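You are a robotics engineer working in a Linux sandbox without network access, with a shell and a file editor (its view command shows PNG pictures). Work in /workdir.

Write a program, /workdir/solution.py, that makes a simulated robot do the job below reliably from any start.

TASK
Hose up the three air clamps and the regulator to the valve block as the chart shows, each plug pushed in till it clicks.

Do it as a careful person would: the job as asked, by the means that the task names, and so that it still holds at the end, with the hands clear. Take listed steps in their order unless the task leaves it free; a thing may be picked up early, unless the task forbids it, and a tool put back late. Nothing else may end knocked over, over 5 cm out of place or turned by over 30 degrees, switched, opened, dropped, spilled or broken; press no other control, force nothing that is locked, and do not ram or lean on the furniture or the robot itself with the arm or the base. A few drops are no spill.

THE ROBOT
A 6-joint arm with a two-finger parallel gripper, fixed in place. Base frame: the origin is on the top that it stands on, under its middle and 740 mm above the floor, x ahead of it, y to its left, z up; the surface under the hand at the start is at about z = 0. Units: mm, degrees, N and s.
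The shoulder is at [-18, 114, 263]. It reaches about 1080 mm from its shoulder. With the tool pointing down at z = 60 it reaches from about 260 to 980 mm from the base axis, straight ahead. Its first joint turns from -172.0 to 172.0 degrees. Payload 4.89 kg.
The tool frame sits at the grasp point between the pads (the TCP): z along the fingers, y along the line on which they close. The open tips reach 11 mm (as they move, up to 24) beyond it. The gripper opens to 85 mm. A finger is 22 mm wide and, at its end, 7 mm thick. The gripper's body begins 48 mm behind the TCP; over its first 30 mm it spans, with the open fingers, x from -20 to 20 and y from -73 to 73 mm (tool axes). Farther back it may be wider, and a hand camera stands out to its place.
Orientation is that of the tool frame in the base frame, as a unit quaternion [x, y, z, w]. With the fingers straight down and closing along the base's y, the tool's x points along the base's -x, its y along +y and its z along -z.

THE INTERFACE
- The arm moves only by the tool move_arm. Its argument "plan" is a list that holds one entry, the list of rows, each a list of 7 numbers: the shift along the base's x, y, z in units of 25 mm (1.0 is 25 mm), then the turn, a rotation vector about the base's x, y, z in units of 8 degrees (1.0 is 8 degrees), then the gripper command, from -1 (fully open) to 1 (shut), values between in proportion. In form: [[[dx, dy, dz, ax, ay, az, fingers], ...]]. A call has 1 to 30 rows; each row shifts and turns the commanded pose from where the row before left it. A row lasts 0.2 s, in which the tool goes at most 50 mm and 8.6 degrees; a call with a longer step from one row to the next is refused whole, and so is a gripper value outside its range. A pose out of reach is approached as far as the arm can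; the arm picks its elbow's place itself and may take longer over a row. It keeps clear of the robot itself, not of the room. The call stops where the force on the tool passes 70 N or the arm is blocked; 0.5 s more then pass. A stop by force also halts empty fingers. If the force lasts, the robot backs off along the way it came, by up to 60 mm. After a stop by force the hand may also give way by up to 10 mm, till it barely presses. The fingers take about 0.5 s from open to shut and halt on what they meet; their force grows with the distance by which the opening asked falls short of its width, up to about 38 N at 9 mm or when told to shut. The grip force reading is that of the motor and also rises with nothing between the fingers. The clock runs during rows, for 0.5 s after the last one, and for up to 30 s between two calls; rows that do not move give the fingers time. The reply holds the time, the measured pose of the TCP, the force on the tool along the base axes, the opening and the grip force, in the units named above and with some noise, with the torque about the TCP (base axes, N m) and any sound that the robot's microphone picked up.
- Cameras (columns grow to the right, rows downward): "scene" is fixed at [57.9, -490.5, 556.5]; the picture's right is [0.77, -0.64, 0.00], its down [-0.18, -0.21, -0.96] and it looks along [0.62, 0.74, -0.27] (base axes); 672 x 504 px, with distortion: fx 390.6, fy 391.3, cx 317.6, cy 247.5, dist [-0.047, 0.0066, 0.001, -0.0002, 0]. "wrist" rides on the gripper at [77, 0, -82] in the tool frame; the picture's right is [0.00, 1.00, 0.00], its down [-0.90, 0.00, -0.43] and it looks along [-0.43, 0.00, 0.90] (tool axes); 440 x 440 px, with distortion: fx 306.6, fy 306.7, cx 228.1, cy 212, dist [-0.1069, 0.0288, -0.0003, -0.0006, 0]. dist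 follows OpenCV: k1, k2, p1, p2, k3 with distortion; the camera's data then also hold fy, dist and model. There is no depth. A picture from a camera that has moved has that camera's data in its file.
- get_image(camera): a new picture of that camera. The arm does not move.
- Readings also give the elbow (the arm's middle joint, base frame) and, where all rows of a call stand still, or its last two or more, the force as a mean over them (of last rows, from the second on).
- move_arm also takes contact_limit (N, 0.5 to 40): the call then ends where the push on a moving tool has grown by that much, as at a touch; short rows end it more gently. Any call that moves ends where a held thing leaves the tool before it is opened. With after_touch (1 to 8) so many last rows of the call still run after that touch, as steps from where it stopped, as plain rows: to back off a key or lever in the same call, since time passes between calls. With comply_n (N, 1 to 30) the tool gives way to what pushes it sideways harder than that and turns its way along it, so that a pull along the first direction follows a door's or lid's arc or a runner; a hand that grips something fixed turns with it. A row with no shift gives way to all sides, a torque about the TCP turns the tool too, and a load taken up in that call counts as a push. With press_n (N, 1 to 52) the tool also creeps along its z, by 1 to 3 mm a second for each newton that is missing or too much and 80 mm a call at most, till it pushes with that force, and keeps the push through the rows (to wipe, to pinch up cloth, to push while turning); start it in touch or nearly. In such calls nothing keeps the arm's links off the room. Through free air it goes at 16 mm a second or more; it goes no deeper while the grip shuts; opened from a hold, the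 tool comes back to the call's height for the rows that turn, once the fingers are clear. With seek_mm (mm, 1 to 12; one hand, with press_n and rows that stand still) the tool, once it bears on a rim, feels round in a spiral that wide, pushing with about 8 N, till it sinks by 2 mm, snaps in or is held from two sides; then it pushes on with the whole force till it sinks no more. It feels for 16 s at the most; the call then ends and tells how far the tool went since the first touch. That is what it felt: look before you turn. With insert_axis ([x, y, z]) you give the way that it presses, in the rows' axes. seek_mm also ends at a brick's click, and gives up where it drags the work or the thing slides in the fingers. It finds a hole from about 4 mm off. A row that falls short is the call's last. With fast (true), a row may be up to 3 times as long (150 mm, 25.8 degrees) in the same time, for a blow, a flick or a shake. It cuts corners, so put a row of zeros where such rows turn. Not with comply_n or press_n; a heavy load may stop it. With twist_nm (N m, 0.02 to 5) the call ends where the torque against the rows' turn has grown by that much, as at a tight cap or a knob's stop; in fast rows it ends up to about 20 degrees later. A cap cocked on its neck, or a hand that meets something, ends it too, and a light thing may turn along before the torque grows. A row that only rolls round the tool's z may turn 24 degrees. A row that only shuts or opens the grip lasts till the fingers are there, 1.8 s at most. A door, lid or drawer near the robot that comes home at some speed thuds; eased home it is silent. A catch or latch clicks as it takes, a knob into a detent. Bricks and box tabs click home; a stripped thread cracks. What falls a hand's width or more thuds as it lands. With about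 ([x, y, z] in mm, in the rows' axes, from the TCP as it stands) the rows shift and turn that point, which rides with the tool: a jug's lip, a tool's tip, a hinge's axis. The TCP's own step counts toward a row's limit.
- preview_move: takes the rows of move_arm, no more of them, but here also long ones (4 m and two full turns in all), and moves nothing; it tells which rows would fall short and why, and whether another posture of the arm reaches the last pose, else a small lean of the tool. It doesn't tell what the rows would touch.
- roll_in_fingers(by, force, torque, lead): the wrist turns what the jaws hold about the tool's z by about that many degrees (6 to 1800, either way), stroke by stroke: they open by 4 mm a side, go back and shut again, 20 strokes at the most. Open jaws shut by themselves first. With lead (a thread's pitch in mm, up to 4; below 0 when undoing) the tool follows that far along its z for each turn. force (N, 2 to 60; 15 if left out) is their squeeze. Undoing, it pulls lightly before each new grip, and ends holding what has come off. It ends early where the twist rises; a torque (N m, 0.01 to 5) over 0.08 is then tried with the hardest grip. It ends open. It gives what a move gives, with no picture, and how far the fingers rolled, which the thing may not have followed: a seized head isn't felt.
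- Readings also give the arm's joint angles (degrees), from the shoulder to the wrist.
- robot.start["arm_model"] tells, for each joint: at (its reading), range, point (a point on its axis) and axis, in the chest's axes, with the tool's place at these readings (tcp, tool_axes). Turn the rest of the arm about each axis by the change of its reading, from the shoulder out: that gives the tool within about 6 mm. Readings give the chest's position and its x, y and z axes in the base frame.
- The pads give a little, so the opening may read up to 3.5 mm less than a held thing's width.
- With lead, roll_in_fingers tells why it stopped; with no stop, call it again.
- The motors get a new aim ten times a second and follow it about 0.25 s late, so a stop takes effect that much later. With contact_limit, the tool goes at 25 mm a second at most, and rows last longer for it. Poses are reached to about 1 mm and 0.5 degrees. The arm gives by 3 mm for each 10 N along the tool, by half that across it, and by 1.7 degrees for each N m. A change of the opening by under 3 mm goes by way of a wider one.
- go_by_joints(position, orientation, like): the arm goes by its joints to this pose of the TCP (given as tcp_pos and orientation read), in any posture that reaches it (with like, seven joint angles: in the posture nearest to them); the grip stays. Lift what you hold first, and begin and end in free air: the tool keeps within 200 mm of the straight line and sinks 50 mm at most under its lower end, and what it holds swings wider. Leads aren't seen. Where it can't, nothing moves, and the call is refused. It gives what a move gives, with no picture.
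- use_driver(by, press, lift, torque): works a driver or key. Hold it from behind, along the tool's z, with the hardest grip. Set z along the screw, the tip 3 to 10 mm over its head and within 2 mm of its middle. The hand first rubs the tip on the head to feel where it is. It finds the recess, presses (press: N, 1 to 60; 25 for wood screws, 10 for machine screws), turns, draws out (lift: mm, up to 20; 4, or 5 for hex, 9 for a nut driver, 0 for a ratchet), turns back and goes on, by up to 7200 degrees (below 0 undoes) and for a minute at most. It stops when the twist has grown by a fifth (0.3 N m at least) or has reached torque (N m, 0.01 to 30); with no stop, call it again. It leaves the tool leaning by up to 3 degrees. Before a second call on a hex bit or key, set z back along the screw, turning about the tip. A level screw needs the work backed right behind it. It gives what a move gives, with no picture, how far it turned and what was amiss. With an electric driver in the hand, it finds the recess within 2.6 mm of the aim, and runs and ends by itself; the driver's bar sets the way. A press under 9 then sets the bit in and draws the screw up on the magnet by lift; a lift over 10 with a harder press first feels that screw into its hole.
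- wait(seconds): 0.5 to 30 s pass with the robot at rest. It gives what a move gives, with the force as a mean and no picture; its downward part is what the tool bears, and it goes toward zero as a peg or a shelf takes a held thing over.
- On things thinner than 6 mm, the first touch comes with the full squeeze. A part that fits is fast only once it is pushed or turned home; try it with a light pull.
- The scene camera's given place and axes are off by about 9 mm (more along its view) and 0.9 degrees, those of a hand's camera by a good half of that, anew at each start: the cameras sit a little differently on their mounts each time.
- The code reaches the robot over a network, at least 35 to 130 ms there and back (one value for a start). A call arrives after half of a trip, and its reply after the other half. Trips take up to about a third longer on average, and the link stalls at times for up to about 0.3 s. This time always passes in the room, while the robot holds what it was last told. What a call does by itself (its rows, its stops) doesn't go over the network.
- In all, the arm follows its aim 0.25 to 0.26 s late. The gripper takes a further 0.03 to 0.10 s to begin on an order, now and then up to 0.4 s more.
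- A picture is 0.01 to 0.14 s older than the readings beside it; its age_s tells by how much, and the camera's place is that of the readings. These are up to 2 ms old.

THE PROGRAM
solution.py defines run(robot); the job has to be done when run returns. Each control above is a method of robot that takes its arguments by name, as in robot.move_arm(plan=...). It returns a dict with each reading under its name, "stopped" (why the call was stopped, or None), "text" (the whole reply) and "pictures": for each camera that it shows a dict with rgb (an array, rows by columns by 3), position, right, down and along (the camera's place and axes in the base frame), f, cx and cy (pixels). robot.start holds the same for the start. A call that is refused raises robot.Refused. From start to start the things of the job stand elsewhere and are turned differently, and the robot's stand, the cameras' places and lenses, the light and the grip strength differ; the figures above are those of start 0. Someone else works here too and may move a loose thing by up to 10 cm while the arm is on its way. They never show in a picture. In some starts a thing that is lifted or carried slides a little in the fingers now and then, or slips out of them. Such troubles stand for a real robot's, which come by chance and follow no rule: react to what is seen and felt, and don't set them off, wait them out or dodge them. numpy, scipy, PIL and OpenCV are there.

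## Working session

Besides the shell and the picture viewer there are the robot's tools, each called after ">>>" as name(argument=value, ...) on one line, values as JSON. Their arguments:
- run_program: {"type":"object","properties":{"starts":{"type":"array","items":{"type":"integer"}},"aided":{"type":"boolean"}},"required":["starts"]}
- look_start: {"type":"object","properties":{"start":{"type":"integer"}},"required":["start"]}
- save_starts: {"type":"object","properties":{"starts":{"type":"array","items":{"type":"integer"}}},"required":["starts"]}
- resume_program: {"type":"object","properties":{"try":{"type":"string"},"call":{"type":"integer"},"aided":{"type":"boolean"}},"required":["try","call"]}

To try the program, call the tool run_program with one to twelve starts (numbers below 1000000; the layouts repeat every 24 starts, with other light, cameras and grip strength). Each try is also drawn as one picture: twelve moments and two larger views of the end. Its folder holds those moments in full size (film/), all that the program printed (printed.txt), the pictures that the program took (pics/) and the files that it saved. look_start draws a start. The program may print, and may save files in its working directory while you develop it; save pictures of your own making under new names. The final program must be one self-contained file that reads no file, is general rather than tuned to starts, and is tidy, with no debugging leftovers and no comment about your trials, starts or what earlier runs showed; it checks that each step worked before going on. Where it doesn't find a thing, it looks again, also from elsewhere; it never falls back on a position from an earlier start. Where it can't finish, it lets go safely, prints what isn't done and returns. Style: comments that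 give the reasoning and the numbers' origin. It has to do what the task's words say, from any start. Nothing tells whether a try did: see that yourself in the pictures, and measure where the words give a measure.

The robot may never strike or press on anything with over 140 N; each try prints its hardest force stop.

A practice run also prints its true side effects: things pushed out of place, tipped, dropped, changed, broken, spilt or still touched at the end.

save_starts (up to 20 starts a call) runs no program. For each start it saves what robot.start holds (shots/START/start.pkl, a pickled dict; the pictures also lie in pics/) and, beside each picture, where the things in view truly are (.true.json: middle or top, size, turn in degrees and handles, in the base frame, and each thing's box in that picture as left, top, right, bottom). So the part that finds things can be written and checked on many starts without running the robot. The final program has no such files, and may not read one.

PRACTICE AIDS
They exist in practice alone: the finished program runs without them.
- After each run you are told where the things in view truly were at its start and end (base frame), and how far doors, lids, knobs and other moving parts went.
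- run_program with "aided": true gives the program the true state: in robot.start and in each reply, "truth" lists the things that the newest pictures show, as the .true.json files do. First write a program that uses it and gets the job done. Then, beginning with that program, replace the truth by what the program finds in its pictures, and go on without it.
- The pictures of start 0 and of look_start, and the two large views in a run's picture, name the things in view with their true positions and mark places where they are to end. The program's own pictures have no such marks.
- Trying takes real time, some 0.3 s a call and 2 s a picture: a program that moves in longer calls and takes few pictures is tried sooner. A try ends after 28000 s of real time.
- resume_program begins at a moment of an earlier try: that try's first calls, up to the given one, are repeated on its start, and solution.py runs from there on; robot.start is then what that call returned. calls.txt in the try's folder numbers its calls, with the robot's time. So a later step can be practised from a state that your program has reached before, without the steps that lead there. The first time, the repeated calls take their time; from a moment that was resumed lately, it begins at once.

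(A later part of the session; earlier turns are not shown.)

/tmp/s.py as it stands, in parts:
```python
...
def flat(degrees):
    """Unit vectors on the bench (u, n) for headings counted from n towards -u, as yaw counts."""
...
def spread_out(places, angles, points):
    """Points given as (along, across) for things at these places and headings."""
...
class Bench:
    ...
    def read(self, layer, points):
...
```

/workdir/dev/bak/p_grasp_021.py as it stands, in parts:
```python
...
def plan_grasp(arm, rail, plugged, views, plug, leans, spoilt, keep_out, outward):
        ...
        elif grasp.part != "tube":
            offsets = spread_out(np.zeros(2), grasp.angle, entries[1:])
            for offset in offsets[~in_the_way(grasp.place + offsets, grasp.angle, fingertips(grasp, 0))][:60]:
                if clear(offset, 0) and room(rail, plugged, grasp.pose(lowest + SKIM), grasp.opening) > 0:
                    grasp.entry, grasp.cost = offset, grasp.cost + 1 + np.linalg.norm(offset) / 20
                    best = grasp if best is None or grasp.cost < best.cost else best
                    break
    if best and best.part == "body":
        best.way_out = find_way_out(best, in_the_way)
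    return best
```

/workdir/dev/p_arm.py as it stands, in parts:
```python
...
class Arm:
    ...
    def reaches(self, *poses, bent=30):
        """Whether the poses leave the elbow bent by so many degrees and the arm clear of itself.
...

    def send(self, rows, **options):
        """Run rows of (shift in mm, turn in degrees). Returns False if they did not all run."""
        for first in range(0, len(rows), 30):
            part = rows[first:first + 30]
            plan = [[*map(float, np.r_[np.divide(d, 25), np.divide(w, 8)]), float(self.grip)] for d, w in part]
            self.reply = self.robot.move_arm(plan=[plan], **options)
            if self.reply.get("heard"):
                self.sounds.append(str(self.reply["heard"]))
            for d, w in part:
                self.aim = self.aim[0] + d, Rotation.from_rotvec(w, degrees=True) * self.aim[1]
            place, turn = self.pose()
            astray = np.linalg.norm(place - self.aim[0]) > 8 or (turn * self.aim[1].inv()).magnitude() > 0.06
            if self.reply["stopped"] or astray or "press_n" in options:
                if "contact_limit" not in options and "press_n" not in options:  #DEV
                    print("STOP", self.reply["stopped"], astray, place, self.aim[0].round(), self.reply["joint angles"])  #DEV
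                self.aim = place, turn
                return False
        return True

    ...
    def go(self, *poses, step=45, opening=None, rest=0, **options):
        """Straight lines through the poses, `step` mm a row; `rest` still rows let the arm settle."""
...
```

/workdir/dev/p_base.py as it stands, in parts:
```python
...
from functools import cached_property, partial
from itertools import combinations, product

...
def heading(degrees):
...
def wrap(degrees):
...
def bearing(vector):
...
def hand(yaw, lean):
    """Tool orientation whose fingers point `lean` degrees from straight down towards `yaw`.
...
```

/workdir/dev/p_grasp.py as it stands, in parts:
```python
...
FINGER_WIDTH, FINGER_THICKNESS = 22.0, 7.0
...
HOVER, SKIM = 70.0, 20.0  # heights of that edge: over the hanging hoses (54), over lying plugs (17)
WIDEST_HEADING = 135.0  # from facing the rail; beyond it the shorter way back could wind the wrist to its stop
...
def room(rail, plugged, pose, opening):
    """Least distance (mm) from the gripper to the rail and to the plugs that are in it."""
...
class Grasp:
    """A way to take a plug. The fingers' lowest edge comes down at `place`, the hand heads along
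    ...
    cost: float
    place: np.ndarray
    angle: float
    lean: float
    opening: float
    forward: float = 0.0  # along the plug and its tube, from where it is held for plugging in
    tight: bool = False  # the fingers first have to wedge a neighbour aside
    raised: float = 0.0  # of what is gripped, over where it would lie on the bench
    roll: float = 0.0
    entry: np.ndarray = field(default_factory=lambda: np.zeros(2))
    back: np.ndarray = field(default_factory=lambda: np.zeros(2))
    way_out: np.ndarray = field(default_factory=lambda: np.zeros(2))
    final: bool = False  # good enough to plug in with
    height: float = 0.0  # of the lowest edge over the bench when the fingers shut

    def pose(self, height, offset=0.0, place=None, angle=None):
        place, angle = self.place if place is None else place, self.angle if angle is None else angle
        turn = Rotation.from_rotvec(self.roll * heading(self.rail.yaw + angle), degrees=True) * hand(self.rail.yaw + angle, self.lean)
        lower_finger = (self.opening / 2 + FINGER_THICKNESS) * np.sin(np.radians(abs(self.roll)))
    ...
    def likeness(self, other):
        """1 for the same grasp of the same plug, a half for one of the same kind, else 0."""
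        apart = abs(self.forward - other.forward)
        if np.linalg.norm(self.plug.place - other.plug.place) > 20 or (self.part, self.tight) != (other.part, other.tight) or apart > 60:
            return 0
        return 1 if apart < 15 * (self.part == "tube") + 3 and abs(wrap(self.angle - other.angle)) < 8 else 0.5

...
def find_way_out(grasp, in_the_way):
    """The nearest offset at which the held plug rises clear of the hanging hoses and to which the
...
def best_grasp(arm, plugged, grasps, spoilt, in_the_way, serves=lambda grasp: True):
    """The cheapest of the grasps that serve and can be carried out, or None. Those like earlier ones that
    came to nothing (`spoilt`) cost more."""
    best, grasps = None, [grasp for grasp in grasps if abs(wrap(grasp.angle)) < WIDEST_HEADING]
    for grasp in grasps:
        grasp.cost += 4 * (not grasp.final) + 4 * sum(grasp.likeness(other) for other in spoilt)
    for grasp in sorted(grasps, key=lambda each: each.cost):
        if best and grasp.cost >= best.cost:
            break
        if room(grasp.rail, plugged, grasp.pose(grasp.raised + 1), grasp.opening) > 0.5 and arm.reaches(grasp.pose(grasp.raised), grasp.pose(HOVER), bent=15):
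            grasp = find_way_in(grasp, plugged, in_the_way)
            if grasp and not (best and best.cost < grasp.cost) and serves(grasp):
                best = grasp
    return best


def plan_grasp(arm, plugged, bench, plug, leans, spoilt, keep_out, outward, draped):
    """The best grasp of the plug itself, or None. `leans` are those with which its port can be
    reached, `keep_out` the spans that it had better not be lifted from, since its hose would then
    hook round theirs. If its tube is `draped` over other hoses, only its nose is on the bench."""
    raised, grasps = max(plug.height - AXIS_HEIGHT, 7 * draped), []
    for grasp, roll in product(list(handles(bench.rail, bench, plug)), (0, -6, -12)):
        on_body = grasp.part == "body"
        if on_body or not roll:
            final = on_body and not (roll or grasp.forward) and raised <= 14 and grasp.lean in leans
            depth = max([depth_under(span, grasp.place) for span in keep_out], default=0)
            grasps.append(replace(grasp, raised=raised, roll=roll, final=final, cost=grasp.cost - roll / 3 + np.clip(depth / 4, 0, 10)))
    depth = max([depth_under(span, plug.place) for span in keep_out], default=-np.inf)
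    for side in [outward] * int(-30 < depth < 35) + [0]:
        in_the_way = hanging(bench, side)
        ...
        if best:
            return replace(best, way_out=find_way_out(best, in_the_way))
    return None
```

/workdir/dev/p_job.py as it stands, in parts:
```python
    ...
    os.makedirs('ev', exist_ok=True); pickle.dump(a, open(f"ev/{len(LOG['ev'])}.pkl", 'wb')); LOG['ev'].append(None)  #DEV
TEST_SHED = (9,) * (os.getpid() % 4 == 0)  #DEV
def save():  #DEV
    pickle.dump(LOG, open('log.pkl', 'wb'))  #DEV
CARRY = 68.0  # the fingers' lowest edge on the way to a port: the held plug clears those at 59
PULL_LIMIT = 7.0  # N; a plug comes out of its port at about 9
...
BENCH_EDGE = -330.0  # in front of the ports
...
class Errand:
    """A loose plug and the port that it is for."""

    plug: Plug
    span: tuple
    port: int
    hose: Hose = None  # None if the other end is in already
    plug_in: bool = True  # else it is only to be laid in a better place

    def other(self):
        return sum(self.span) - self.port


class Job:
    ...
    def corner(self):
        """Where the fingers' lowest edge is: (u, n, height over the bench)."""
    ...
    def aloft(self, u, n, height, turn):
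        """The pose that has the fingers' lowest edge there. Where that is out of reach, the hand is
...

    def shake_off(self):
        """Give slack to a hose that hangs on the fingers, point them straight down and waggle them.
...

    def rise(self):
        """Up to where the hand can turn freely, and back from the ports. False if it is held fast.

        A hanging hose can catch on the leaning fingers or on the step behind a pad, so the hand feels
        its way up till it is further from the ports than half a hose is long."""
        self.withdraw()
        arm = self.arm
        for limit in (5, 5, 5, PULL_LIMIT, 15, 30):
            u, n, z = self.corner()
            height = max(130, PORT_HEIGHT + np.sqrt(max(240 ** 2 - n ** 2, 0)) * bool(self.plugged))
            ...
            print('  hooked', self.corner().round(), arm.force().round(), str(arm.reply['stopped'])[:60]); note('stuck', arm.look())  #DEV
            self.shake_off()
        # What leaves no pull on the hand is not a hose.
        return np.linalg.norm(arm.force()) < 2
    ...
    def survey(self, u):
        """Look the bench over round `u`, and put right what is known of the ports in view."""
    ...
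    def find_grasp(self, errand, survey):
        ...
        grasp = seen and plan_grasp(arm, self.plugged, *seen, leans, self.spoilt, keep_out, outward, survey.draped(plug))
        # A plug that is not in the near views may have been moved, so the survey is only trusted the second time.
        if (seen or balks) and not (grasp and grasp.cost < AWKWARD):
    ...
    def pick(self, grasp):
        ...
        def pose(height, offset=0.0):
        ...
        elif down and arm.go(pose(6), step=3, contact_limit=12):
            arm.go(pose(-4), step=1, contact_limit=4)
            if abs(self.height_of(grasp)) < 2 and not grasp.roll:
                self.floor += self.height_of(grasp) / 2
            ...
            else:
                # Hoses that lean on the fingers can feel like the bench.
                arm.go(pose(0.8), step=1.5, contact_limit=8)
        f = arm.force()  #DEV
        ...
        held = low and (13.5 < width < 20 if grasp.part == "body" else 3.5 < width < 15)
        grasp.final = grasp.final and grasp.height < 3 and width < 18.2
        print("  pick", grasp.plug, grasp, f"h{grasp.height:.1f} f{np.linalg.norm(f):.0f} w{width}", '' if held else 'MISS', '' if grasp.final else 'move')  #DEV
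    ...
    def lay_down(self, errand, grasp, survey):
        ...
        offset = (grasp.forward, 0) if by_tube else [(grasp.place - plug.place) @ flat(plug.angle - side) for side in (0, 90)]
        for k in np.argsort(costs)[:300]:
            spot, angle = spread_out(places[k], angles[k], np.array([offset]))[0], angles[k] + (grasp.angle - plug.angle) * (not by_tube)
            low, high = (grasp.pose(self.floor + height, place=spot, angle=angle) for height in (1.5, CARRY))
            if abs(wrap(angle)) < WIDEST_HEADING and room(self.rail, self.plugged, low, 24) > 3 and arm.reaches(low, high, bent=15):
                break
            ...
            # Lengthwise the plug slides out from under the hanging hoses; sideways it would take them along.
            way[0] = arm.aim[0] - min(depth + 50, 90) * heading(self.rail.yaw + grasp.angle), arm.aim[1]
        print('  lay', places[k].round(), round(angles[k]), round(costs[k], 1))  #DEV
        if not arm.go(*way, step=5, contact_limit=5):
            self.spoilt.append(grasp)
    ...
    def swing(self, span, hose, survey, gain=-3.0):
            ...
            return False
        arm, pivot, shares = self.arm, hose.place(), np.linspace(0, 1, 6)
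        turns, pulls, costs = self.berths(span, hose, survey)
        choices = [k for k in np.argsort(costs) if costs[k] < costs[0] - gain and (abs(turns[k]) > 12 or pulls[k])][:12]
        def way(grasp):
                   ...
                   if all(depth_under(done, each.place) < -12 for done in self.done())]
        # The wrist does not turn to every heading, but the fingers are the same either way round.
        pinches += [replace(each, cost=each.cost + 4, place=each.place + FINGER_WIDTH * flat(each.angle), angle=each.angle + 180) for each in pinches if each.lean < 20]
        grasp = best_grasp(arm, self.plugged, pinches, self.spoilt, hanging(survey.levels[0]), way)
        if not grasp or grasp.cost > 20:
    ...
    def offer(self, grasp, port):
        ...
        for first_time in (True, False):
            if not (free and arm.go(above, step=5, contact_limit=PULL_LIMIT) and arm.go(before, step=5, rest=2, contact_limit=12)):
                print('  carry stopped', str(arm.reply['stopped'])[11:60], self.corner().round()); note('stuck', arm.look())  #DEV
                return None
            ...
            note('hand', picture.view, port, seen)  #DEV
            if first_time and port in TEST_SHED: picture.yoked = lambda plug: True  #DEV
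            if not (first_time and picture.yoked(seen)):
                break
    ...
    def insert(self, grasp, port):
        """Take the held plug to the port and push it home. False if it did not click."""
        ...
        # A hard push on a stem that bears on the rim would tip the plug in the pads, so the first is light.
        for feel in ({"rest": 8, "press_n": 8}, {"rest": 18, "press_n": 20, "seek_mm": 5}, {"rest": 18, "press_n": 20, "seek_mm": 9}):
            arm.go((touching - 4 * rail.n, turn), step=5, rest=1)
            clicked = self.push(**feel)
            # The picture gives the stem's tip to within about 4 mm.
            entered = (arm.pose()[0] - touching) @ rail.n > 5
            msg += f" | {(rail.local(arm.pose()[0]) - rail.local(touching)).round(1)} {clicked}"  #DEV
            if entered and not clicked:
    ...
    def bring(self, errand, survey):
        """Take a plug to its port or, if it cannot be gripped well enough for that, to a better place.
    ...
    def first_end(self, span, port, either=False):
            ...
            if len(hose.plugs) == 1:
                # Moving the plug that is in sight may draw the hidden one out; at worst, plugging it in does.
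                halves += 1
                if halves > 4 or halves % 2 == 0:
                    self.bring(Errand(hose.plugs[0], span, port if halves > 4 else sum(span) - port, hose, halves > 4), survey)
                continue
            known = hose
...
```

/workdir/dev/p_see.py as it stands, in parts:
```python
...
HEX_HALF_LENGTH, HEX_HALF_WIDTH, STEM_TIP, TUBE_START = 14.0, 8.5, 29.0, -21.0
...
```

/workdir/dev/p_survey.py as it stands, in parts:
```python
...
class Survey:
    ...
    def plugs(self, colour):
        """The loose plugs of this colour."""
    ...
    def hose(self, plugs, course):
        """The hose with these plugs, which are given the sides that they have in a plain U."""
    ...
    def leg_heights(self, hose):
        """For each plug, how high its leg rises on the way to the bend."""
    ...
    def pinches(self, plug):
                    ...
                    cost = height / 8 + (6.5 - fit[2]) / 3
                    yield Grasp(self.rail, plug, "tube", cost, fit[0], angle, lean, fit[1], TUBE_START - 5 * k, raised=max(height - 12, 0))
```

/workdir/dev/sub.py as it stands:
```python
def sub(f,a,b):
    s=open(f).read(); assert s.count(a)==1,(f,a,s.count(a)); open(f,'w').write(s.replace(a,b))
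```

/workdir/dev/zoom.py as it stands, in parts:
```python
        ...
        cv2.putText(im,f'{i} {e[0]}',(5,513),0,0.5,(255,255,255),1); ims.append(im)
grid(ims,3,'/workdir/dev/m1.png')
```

```bash
cd /workdir/dev; cat > /tmp/e2.py <<'E'
import sys; sys.path.insert(0,'/workdir/dev')
from sub import sub
J='p_job.py'
sub(J,"TEST_SHED = (9,) * (os.getpid() % 4 == 0)  #DEV\n","")
sub(J,"            if first_time and port in TEST_SHED: picture.yoked = lambda plug: True  #DEV\n","")
# flipped pinches
sub('p_grasp.py',"    roll: float = 0.0\n","    roll: float = 0.0\n    flipped: bool = False  # the hand heads away from the plug\n")
sub('p_survey.py','''                    yield Grasp(self.rail, plug, "tube", cost, fit[0], angle, lean, fit[1], TUBE_START - 5 * k, raised=max(height - 12, 0))
''','''                    grasp = Grasp(self.rail, plug, "tube", cost, fit[0], angle, lean, fit[1], TUBE_START - 5 * k, raised=max(height - 12, 0))
                    yield grasp
                    # The wrist does not turn to every heading, but upright fingers are the same either way round.
                    if lean < 20:
                        yield replace(grasp, cost=cost + 4, place=grasp.place + FINGER_WIDTH * flat(angle), angle=angle + 180, flipped=True)
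''')
sub(J,'''        # The wrist does not turn to every heading, but the fingers are the same either way round.
        pinches += [replace(each, cost=each.cost + 4, place=each.place + FINGER_WIDTH * flat(each.angle), angle=each.angle + 180) for each in pinches if each.lean < 20]
''','')
sub(J,'''            spot, angle = spread_out(places[k], angles[k], np.array([offset]))[0], angles[k] + (grasp.angle - plug.angle) * (not by_tube)
            low, high = (grasp.pose(self.floor + height, place=spot, angle=angle) for height in (1.5, CARRY))
            if abs(wrap(angle)) < WIDEST_HEADING and room(''','''            spot = spread_out(places[k], angles[k], np.array([offset]))[0]
            angle = np.clip(wrap(grasp.angle) + wrap(angles[k] - held_heading), -WIDEST_HEADING, WIDEST_HEADING)
            low, high = (grasp.pose(self.floor + height, place=spot, angle=angle) for height in (1.5, CARRY))
            if room(''')
sub(J,'''        for k in np.argsort(costs)[:300]:
''','''        held_heading = grasp.angle + 180 * grasp.flipped if by_tube else plug.angle
        for k in np.argsort(costs)[:300]:
''')
sub(J,"min(depth + 50, 90) * heading(self.rail.yaw + grasp.angle)","min(depth + 50, 90) * heading(self.rail.yaw + held_heading)")
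sub(J,'''        arm, pivot, shares = self.arm, hose.place(), np.linspace(0, 1, 6)
''','''        # One that hangs by its bend would only have its plugs thrown backwards.
        if abs(hose.axis) > 95 and max(survey.leg_heights(hose)) > 30:
            return False
        arm, pivot, shares = self.arm, hose.place(), np.linspace(0, 1, 6)
''')
# edge
sub(J,'''            arm.go(pose(-4), step=1, contact_limit=4)
''','''            drooping = grasp.plug.place[1] < BENCH_EDGE and grasp.part == "body"
            arm.go(pose(-14 if drooping else -4), step=1, contact_limit=4)
''')
sub(J,'''            else:
                # Hoses that lean on''','''            elif not drooping:
                # Hoses that lean on''')
sub(J,"grasp.final and grasp.height < 3 and","grasp.final and abs(grasp.height) < 3 and")
# entered
sub(J,'''        for feel in ({"rest": 8, "press_n": 8}, {"rest": 18, "press_n": 20, "seek_mm": 5}, {"rest": 18, "press_n": 20, "seek_mm": 9}):
''','''        # The picture gives the stem's tip to within about 4 mm, so it takes about that depth to tell that it has entered.
        for depth, feel in [(5, dict(rest=8, press_n=8)), (4, dict(rest=18, press_n=20, seek_mm=5)), (3, dict(rest=18, press_n=20, seek_mm=9))]:
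''')
sub(J,'''            # The picture gives the stem's tip to within about 4 mm.
            entered = (arm.pose()[0] - touching) @ rail.n > 5
''','''            entered = (arm.pose()[0] - touching) @ rail.n > depth
''')
# halves
sub(J,'''                if halves > 4 or halves % 2 == 0:
                    self.bring(Errand(hose.plugs[0], span, port if halves > 4 else sum(span) - port, hose, halves > 4), survey)
''','''                if halves % 2 == 0:
                    self.bring(Errand(hose.plugs[0], span, sum(span) - port, hose, False, by_tube=halves % 4 == 0), survey)
                elif halves > 4:
                    self.bring(Errand(hose.plugs[0], span, port, hose), survey)
''')
sub(J,"                # Moving the plug that is in sight may draw the hidden one out; at worst, plugging it in does.\n",
"                # Moving the plug that is in sight may draw the hidden one out; at worst, plugging it in does.\n                # If the one lies right on the other, only a pull on its tube parts them.\n")
sub(J,"    plug_in: bool = True  # else it is only to be laid in a better place\n","    plug_in: bool = True  # else it is only to be laid in a better place\n    by_tube: bool = False  # if its tube can be had\n")
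sub(J,'''        # A plug that is not in the near views''','''        if grasp and errand.by_tube:
            grasp.cost += 20
        # A plug that is not in the near views''')
sub('p_grasp.py','''        """1 for the same grasp of the same plug, a half for one of the same kind, else 0."""''','''        """1 for the same grasp of the same plug, a half for another of the same part, else 0."""''')
sub('p_grasp.py',"(self.part, self.tight) != (other.part, other.tight) or apart > 60","self.part != other.part or apart > 60")
sub('p_grasp.py','''        return 1 if apart < 15 * (self.part == "tube") + 3 and abs(wrap(self.angle - other.angle)) < 8 else 0.5''',
'''        same = self.tight == other.tight and apart < 15 * (self.part == "tube") + 3 and abs(wrap(self.angle - other.angle)) < 8
        return 1 if same else 0.5''')
# shake
t=open(J).read(); a=t.index("    def shake_off(self):"); b=t.index("    def rise(self):")
t=t[:a]+'''    def shake_off(self, opening, twist):
        """Give slack to a hose that hangs on the hand, point the fingers straight down and waggle them.
        That is done 100 mm in front of the ports, where the camera clears the clamps."""
        arm = self.arm
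        u, n, _ = self.corner()
        back = np.clip(-100, n - 100, n + 40)
        yaw = self.rail.yaw + twist if twist else bearing(arm.aim[1].apply([0, 1, 0])) + 90
        place, turn = self.aloft(u, back, CARRY + 5, hand(yaw, 0))
        arm.go(self.aloft(u, (n + back) / 2, CARRY + 5, arm.aim[1]), step=5, opening=opening, contact_limit=PULL_LIMIT)
        arm.go(*[(place + turn.apply([0, aside, 0]), turn) for aside in (0, 20, -20, 0)], step=5, contact_limit=PULL_LIMIT)

'''+t[b:]
open(J,'w').write(t)
sub(J,'''        A hanging hose can catch on the leaning fingers or on the step behind a pad, so the hand feels
        its way up till it is further from the ports than half a hose is long."""''','''        A hanging hose can catch on the step behind a pad, which open fingers free, or on a knuckle,
        which shut ones do. So the hand feels its way up till it is further from the ports than half
        a hose is long. As a last resort it pulls hard enough to draw that hose's plug."""''')
sub(J,"        for limit in (5, 5, 5, PULL_LIMIT, 15, 30):\n","        for limit, shake in zip((5, 5, 5, 5, 5, 5, 5, 15, 30, 30), cycle([(60, 0), (12, 0), (12, 50), (12, -50), (60, 50), (60, -50)])):\n")
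sub(J,"            self.shake_off()\n","            self.shake_off(*shake)\n")
sub('p_base.py',"combinations, product","combinations, cycle, product")
E
python3 /tmp/e2.py; python3 t_sm2.py | cut -c1-200 | head -8; grep -c hooked ../runs/03[2-5]*/out.txt | grep -v :0;  grep -h hooked ../runs/03[3-5]*/out.txt | cut -c1-50 | head -20
```

```text
  legs 8.0 41.0
028_start203 25 [y(457,-93,-66|0.89), y(468,-109,-62|0.87)] -63 [(y(468,-109,-62|0.87), 9, True), (y(457,-93,-66|0.89), 13, False)]
   -> [417. -61.] -28.0 2.1   -> [ 420. -189.] -51.0 2.6
028_start203 29 [y(422,-124,-33|0.97)] -33 False
   -> [422. -52.] -15.0 2.7
  crossed [b(-175,-115,13|0.97), b(-148,-114,-14|0.97)] 13.0 25.0
028_start203 55 [b(-148,-114,-14|0.97), b(-175,-115,13|0.97)]X0 -3 [(b(-148,-114,-14|0.97), 1, False), (b(-175,-115,13|0.97), 6, False)]
   -> [-244.  -74.] 10.0 2.8   -> [-95. -99.] -11.0 1.0
../runs/032_start264/out.txt:1
../runs/032_start281/out.txt:4
../runs/034_start300/out.txt:1
../runs/034_start302/out.txt:2
../runs/034_start329/out.txt:1
../runs/035_start353/out.txt:6
../runs/035_start377/out.txt:11
  hooked [ 341. -126.  174.] [0. 0. 1.] stopped in
  hooked [339. -61.  73.] [-0.  1. -0.] None
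  hooked [323. -82. 103.] [-0.  0. -0.] None
  hooked [ 264. -202.  101.] [ 2.  5. -3.] stopped
  hooked [ 298. -208.  100.] [-0. -0. -0.] None
  hooked [ 303. -205.   71.] [ 0.  0. -0.] None
  hooked [ 290. -214.  107.] [-0.  1. -0.] None
  hooked [ 289. -206.  118.] [-0. -1. -1.] None
  hooked [ 287. -207.   82.] [-0.  0. -0.] None
  hooked [ 309. -175.  203.] [-1.  2. -4.] stopped
  hooked [181. -40.  92.] [ 1.  0. -4.] stopped in
  hooked [180. -53.  86.] [ 0.  3. -9.] stopped in
  hooked [180. -70.  82.] [ 1.  4. -8.] stopped in
  hooked [180. -76.  82.] [ 1.  6. -8.] stopped in
  hooked [181. -79.  89.] [  3.   6. -11.] stopped
  hooked [185. -80.  99.] [  5.   8. -18.] stopped
  hooked [ 183. -103.   95.] [-1.  0. -6.] stopped
  hooked [ 182. -100.   94.] [ 1.  0. -6.] stopped
  hooked [182. -99.  95.] [ 1. -0. -5.] stopped in
  hooked [ 182. -101.   98.] [ 0.  1. -6.] stopped
```

```bash
cd /workdir/dev; cat t_sing.py; for r in 035_start353 034_start302 034_start329; do python3 t_sing.py $r | cut -c1-160; grep -B3 -m1 "hooked.*None" ../runs/$r/out.txt | cut -c1-200; done
```

```text
from ev import *
for run in sys.argv[1:]:
    l=events(run); K=Kinematics(l['start']); rail=l['rail']; print(K.range.T)
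    j=np.array(l['start']['joint angles'],float)[K.real]
    for i,e in enumerate(l['ev']):
        if e[0] in('stuck','miss'):
            v=e[1]
            camR=np.array([[0,1,0],[-0.9026,0,-0.4305],[-0.4305,0,0.9026]]).T
            R=Rotation.from_matrix(v.told_axes@camR.T); p=v.told_at-R.apply(CAMERA_AT)
            q=K.solve((p,R),j); z=R.apply([0,0,1])
            print(i,e[0],rail.local(p).round(),'head',round(wrap(bearing(z)-rail.yaw)),'lean',round(np.degrees(np.arccos(-z[2]))),None if q is None else q.round())
[[-170.  -95.    2.  -66. -170. -175.]
 [ 170.  112.  164.  273.  170.  175.]]
15 stuck [322. -43.  70.] head 0 lean 45 [-31.  53.  73.  99.  53.  50.]
22 stuck [ 72. -47.  71.] head 0 lean 45 [-46.  31. 115. 111.  61.  34.]
25 miss [ 266. -127.   40.] head 39 lean 45 [-32.  64.  51.  72.  77.  13.]
31 stuck [181. -44.  67.] head 0 lean 45 [-38.  40. 100. 108.  56.  42.]
37 miss [ 197. -170.   37.] head 21 lean 45 [-42.  55.  71.  85.  71.  20.]
55 miss [ 373. -189.   38.] head -98 lean 46 None
74 stuck [418. -47.  68.] head 0 lean 45 [-28.  66.  47.  88.  51.  53.]
75 stuck [415. -47.  67.] head -1 lean 45 [-28.  65.  50.  91.  51.  53.]
76 stuck [421. -47.  75.] head 0 lean 45 [-28.  65.  47.  88.  51.  53.]
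83 stuck [ 313. -191.   92.] head 93 lean 45 [-24.  83.   4.  46. 109. -20.]
86 stuck [ 330. -188.   91.] head 104 lean 45 [-22.  84.   3.  48. 114. -27.]
87 stuck [ 305. -211.  124.] head 67 lean 40 [-30.  81.   4.  44.  95.  -2.]
90 stuck [ 327. -197.   91.] head 104 lean 45 [-22.  83.   6.  50. 115. -28.]
91 stuck [ 310. -206.   95.] head 75 lean 41 [-29.  83.   3.  46.  99.  -8.]
101 stuck [108. -40.  67.] head 1 lean 45 [-43.  34. 111. 111.  59.  37.]
105 stuck [-106.  -45.   70.] head 0 lean 45 [-65.  18. 138. 114.  73.  18.]
109 stuck [  1. -40.  67.] head 1 lean 45 [-52.  26. 125. 113.  65.  29.]
118 stuck [ 295. -219.  132.] head 48 lean 41 [-35.  73.  18.  50.  85.   8.]
121 stuck [ 310. -190.   91.] head 91 lean 45 [-25.  84.   3.  45. 108. -19.]
122 stuck [ 295. -211.  142.] head 44 lean 41 [-35.  71.  22.  52.  83.  10.]
126 stuck [ 317. -182.   91.] head 95 lean 45 [-23.  84.   3.  46. 109. -20.]
129 miss [ 255. -231.   32.] head 125 lean 0 [-35.  47.  88. 135.  90. -62.]
132 stuck [ 318. -185.   92.] head 96 lean 45 [-23.  83.   6.  48. 110. -21.]
135 stuck [ 304. -206.   92.] head 88 lean 45 [-26.  84.   3.  45. 107. -18.]
138 stuck [ 306. -193.   92.] head 88 lean 45 [-25.  84.   2.  44. 106. -17.]
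141 stuck [ 295. -210.  106.] head 73 lean 44 [-29.  83.   3.  43.  99.  -8.]
148 miss [ 247. -232.   33.] head 142 lean 1 [-36.  47.  89. 136.  91. -58.]
151 stuck [ 315. -173.  227.] head -53 lean 10 [-32.  34.  79. 117.  80. 116.]
157 miss [ 339. -172.   39.] head 25 lean 44 [-35.  77.  26.  63.  69.  23.]
160 miss [ 320. -190.   38.] head 20 lean 45 [-37.  72.  36.  68.  67.  25.]
163 miss [ 290. -203.   29.] head 2 lean 45 [-42.  63.  58.  86.  60.  36.]
167 stuck [420. -33.  67.] head 0 lean 35 [-25.  62.  54.  99.  59.  60.]
168 stuck [421. -33.  74.] head -1 lean 35 [-25.  61.  54.  99.  59.  60.]
169 stuck [420. -33.  75.] head 0 lean 35 [-25.  61.  53.  98.  59.  60.]
173 stuck [421. -40.  68.] head 0 lean 45 [-28.  66.  48.  89.  51.  54.]
174 stuck [418. -40.  73.] head 0 lean 45 [-28.  65.  49.  88.  51.  53.]
  carry stopped  [ 321. -190.   67.]
  lay [ 422. -176.] -74 12.8
  stopped [ 317. -205.   68.] [-1.  0. -0.]
  hooked [ 298. -208.  100.] [-0. -0. -0.] None
[[-170.  -95.    2.  -66. -170. -175.]
 [ 170.  112.  164.  273.  170.  175.]]
14 stuck [322. -45.  67.] head 0 lean 45 [55. 66. 47. 83. 54. 46.]
66 miss [-39. -89.  38.] head 48 lean 45 [44. 44. 95. 93. 93. -3.]
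70 stuck [-105.  -44.   68.] head 0 lean 45 [ 27.  28. 121. 107.  71.  20.]
74 stuck [ -2. -46.  69.] head 0 lean 45 [ 37.  34. 108. 104.  65.  28.]
84 miss [327. -62.  30.] head -23 lean 45 [ 53.  62.  65. 113.  47.  69.]
87 miss [287. -58.  30.] head -17 lean 45 [ 51.  59.  70. 110.  49.  61.]
90 miss [267. -55.  24.] head -17 lean 45 [ 51.  57.  75. 111.  49.  60.]
115 miss [ 237. -200.   35.] head 41 lean 35 [51. 78. 21. 65. 84.  9.]
120 stuck [324. -53.  78.] head -1 lean 45 [55. 66. 45. 81. 54. 45.]
144 stuck [323. -52.  75.] head 0 lean 46 [55. 66. 45. 81. 54. 45.]
153 stuck [322. -53.  77.] head -1 lean 45 [55. 66. 46. 81. 54. 45.]
156 stuck [326. -51.  74.] head 0 lean 45 [55. 67. 44. 81. 54. 45.]
159 miss [303. -81.  40.] head 70 lean 10 [ 63.  60.  58. 108.  91.  -4.]
164 miss [412. -60.  47.] head -54 lean 45 [ 57.  64.  68. 152.  49. 118.]
167 miss [370. -56.  37.] head -77 lean 45 [ 58.  61.  84. 179.  60. 145.]
170 miss [274. -54.  33.] head 7 lean 45 [54. 65. 52. 83. 59. 36.]
173 miss [370. -60.  38.] head -76 lean 45 [ 58.  61.  83. 178.  59. 143.]
178 miss [343. -62.  55.] head 72 lean 25 [66. 84.  5. 64. 92. -6.]
179 stuck [339. -61.  99.] head 69 lean 25 [66. 81.  4. 60. 91. -5.]
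184 miss [303. -67.  40.] head 64 lean 25 [64. 70. 36. 81. 90. -3.]
185 stuck [324. -83. 128.] head 54 lean 27 [62. 78.  7. 58. 86.  4.]
188 miss [313. -61.  30.] head 59 lean 25 [64. 72. 33. 81. 88.  4.]
  options [body a-10 l25 y0 r0 o30 e[39.  5.] x[59.  5.] c12.6] None
STOP None True [276.  778.7 107.3] [271. 787. 106.] [64.7, 80.0, 0.0, 5.3, 60.0, 89.2, -5.2]
  pick y(295,-62,74|0.89) [body a-10 l25 y0 r0 o30 e[39.  5.] x[59.  5.] c12.6] h29.4 f1 w0.0 MISS move
  hooked [339. -61.  73.] [-0.  1. -0.] None
[[-170.  -95.    2.  -66. -170. -175.]
 [ 170.  112.  164.  273.  170.  175.]]
9 stuck [ 36. -39.  68.] head 0 lean 45 [-48.  28. 122. 114.  62.  32.]
18 stuck [322. -42.  67.] head 1 lean 44 [-31.  53.  74.  99.  54.  49.]
25 stuck [ 72. -41.  68.] head 0 lean 45 [-46.  31. 116. 112.  60.  35.]
34 stuck [386. -44.  74.] head 0 lean 45 [-29.  60.  58.  92.  52.  52.]
41 stuck [214. -43.  66.] head 0 lean 45 [-36.  43.  94. 107.  55.  44.]
48 stuck [ 260. -203.  125.] head -68 lean 35 [-44.  36. 106. 158.  58. 119.]
54 stuck [420. -38.  68.] head 0 lean 45 [-28.  65.  49.  89.  51.  53.]
58 stuck [144. -42.  70.] head 0 lean 45 [-41.  37. 106. 109.  57.  39.]
65 stuck [107. -39.  67.] head 0 lean 45 [-43.  34. 111. 111.  59.  37.]
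69 stuck [-104.  -43.   69.] head 0 lean 44 [-64.  18. 138. 115.  73.  19.]
73 stuck [ -1. -41.  67.] head 0 lean 45 [-52.  26. 126. 114.  64.  29.]
77 stuck [-185.  -45.   66.] head 0 lean 45 [-78.  14. 146. 116.  81.   9.]
```

```bash
cd /workdir/dev; cat > /tmp/e3.py <<'E'
import sys; sys.path.insert(0,'/workdir/dev')
from sub import sub
J='p_job.py'
sub('p_arm.py',"    def send(self, rows","""    def route(self, start, end):
        \"\"\"Poses from one to the other. If the arm is too short to turn the hand on the way, that is done first or last.\"\"\"
        (p0, r0), (p1, r1) = start, end
        turn = (r1 * r0.inv()).as_rotvec()
        if self.reaches(*[(p0 + t * (p1 - p0), Rotation.from_rotvec(t * turn) * r0) for t in (0.2, 0.4, 0.6, 0.8)], bent=12):
            return [end]
        return [(p0, r1) if self.reaches((p0, r1), bent=12) else (p1, r0), end]

    def send(self, rows""")
sub(J,"            if not (free and arm.go(above, step=5, contact_limit=PULL_LIMIT) and arm.go(before, step=5, rest=2, contact_limit=12)):\n",
"            free = free and arm.go(*arm.route(arm.aim, above), step=5, contact_limit=PULL_LIMIT)\n            if not (free and arm.go(before, step=5, rest=2, contact_limit=12)):\n")
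sub(J,"if not arm.go(*way, step=5, contact_limit=5):","if not arm.go(way[0], *arm.route(*way), step=5, contact_limit=5):")
sub('p_grasp.py',"            if grasp and not (best and best.cost < grasp.cost) and serves(grasp):\n",
"            if grasp and not (best and best.cost < grasp.cost) and arm.reaches(grasp.pose(HOVER, grasp.entry), bent=12) and serves(grasp):\n")
sub('p_grasp.py',"            return replace(best, way_out=find_way_out(best, in_the_way))\n",
"            way_out = find_way_out(best, in_the_way)\n            return replace(best, way_out=way_out if arm.reaches(best.pose(HOVER, way_out), bent=8) else best.entry)\n")
E
python3 /tmp/e3.py; python3 -c "import p_job"; python3 brief.py 035_start353:70-180| sed 's/options.*pick/pick/' | cut -c1-200;  python3 tops.py 035_start376 29,32,33,34,36,37,40,43,46,47
```

```text
== 035_start353

#71 s326 mate (y(171,-105,32), 34, 12) 101 pick y(171,-106,32) [body a-6 l45 o30 c10.0] h1.0 f1 w17.5 WHITE OPEN r0 False| False| False lay [179. -89.] 14 19.3; 
#77 s266 mate (y(190,-100,41|0.85), 17, 12) 85 level h4.6 w17.4 pick y(191,-101,37,z14) [body a-6 l45 o30 z7 c10.0] h0.6 f5 w14.9 WHITE OPEN r0 BAD lay [ 390. -100.] -52 11.6; 
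#80 s386 mate 80; 
#81 s326 mate (y(262,-251,134), 71, 55) 96 level h4.2 w15.1 pick y(263,-250,137) [body a-5 l45 y-10 r0 o35 z7 c0.7] h0.5 f1 w17.2 carry stopped [ 304. -191. 68.] lay [ 366. -192.] -74 11.7 stopped [ 2
#84 s266 mate (y(294,-227,123), 55, 50) 85 level h5.4 w15.1 pick y(298,-223,127) [body a-6 l45 o30 z7 e[ 2. -3.] c1.2] h0.4 f1 w15.1 carry stopped [ 321. -190. 67.] lay [ 422. -176.] -74 12.8 stopped 
#88 s386 mate (y(295,-230,124), 59, 59) 80 wedge 0.3 f5 wedge 0.1 f6 level h0.3 w15.0 pick y(297,-227,127) [body! a-6 l45 o23 z7 e[ -2. -11.] c5.6] h0.6 f1 w15.1 carry stopped [ 318. -200. 67.] lay [ 
#92 s16 hose [y(-2,-96,-13), y(36,-102,-12)] 2 pick y(36,-103,-11) [body a-6 l45 o30 e[-1. -4.] x[-5. -8.] c1.2] h0.8 f1 w17.2 2B r0 OK; 
#95 s34 mate (y(6,-76,44), 47, 7) 120 pick y(7,-77,41) [body a-6 l45 o30 c0.0] h1.5 f1 w17.1 GREEN OPEN r0 OK; 
#98 s-86 hose [b(-116,-151,8), b(-69,-145,6)] 1 pick b(-70,-145,8) [body a-6 l45 o30 c0.0] h0.8 f1 w17.0 2A r0 False| True; 
#102 s-2 mate (b(-78,-127,66), 13, 13) 80 pick b(-77,-127,64) [body a-6 l45 o30 c0.0] h0.5 f0 w17.1 GREEN CLOSE r0 False| True; 
#106 s-187 hose [r(-256,-72,3), r(-210,-71,4)] 1 pick r(-209,-72,0) [body a-6 l45 o30 c0.0] h1.0 f1 w17.2 P r0 False| True; 
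#110 s-110 mate (r(-158,-94,51), 10, 10) 80 pick r(-158,-94,52) [body a-6 l45 o30 c0.0] h1.3 f1 w17.1 REGULATOR OUT r0 OK; 
#113 s360; 
#114 s150; 
#115 s-80; 
#116 s326 mate (y(279,-234,116), 60, 60) 80 level h7.8 w15.2 pick y(281,-231,121) [body a-5 l45 y-10 r0 o35 z7 e[ 1. -4.] x[ 1. -8.] c5.9] h5.9 f1 w15.3 move lay [423. -80.] -53 14.5 stopped [ 298. -2
#119 s266 mate (y(266,-234,110), 49, 49) 80 wedge 0.3 f4 wedge 0.2 f5 level h0.4 w16.4 pick y(268,-232,116) [body! a-6 l45 o23 z7 c4.0] h0.4 f1 w16.4 carry stopped [ 300. -190. 68.] lay [ 442. -128.] 
#123 s386 mate (y(271,-230,112), 76, 76) 80; 
#124 s326 mate (y(272,-230,112), 53, 53) 80 level h5.8 w15.2 pick y(272,-230,117) [body a-5 l45 y10 r0 o35 z7 e[-1. -6.] c4.0] h0.5 f1 w15.3 carry stopped [ 308. -183. 68.] lay [ 424. -192.] -78 16.9 
#127 s266 mate (y(279,-221,112), 54, 54) 80 pick y(281,-219,117) [stem a16 l0 o21 z7 x[ 0. -8.] c13.0] h9.7 f1 w0.2 MISS move; 
#130 s386 mate (y(280,-222,113), 52, 52) 80 pick y(280,-220,118) [body a-6 l45 o30 z7 e[ 2. -4.] c13.2] h0.8 f1 w15.5 carry stopped [ 309. -187. 68.] lay [ 336. -184.] -67 17.0 stopped [ 298. -191. 66
#133 s326 mate (y(276,-224,107), 53, 53) 80 pick y(276,-223,112) [body a-5 l45 y-10 r0 o35 z7 e[-3. -5.] x[-3. -9.] c12.0] h0.5 f1 w15.3 carry stopped [ 295. -206. 67.] lay [372. -96.] -48 17.5 stoppe
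#136 s266 mate (y(262,-238,106), 52, 52) 80 pick y(263,-236,111) [body! a-6 l45 o23 z7 c12.0] h0.3 f1 w15.1 carry stopped [ 297. -193. 69.] lay [ 470. -192.] -80 18.6 stopped [ 294. -205. 8; 
#139 s386 mate (y(271,-231,108), 69, 69) 80 pick y(272,-229,112) [body! a1 l45 o23 z7 e[-2. -5.] x[-2. -9.] c18.0] h0.5 f1 w16.2 move lay [447. -80.] -56 19.4 stopped [ 296. -202. 28.] [-2. -0. -0.] h
#142 s360 reseat 9 1.5 True ['snap', 'snap'] 13; 
#143 s360; 
#144 s150; 
#145 s-80; 
#146 s326 mate (y(270,-226,108), 62, 62) 80 pick y(270,-224,112) [stem a16 l0 o21 z7 x[ 0. -8.] c17.0] h10.2 f1 w0.0 MISS move; 
#149 s266 mate (y(271,-226,108), 54, 54) 80 pick y(271,-226,108) [tube a-44 l10 y-349 r0.0 o26 z15 e[ 4. -7.] x[0. 0.] c15.3] h16.7 f1 w5.3 move lay [ 359. -144.] -58 19.6 hooked [ 309. -175. 203.] [-
#152 s386 mate (y(313,-178,8), 32, 32) 80 pick y(312,-180,10) [body a-5 l45 y20 r0 o39 e[-2. 3.] x[2. 3.] c4.0] h0.9 f7 w15.1 WHITE OPEN r0 BAD lay [417. -58.] -49 18.1; 
#155 s326 mate (y(332,-158,24|0.81), 34, 34) 80 pick y(333,-159,25) [body a-6 l45 o30 e[-2. 4.] c1.4] h15.0 f0 w30.2 MISS move; 
#158 s266 mate (y(312,-176,4), 33, 33) 80 pick y(313,-177,0) [body a-5 l45 y20 r0 o39 e[-1. 4.] x[3. 4.] c6.0] h14.2 f2 w38.8 MISS move; 
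#161 s386 mate (y(290,-188,-19), 31, 31) 80 pick y(289,-189,-18) [body a-5 l45 y20 r0 o39 e[-0. 4.] x[4. 4.] c4.1] h5.6 f2 w0.0 MISS move; 
#164 s326 mate (y(266,-192,-38), 31, 31) 80 pick y(265,-194,-37) [body a-8 l35 y10 r0 o35 e[2. 4.] c2.7] h0.5 f2 w17.3 WHITE OPEN r0 False| False| False lay [ 378. -200.] -78 18.4; 
#170 s266 mate (y(313,-173,3), 33, 33) 80 wedge 8.0 f3 wedge 0.0 f1 pick y(313,-173,2|0.84) [body! a-6 l45 o23 e[-0. 4.] c6.1] h1.3 f3 w17.3 WHITE OPEN r0 False| False| True; 
#175 s360; 
#176 s150; 
#177 s-80 All 7 hoses are connected as the chart shows, and every plug has clicked. RESULT 14 3475.7 ['thud'] ; 
```

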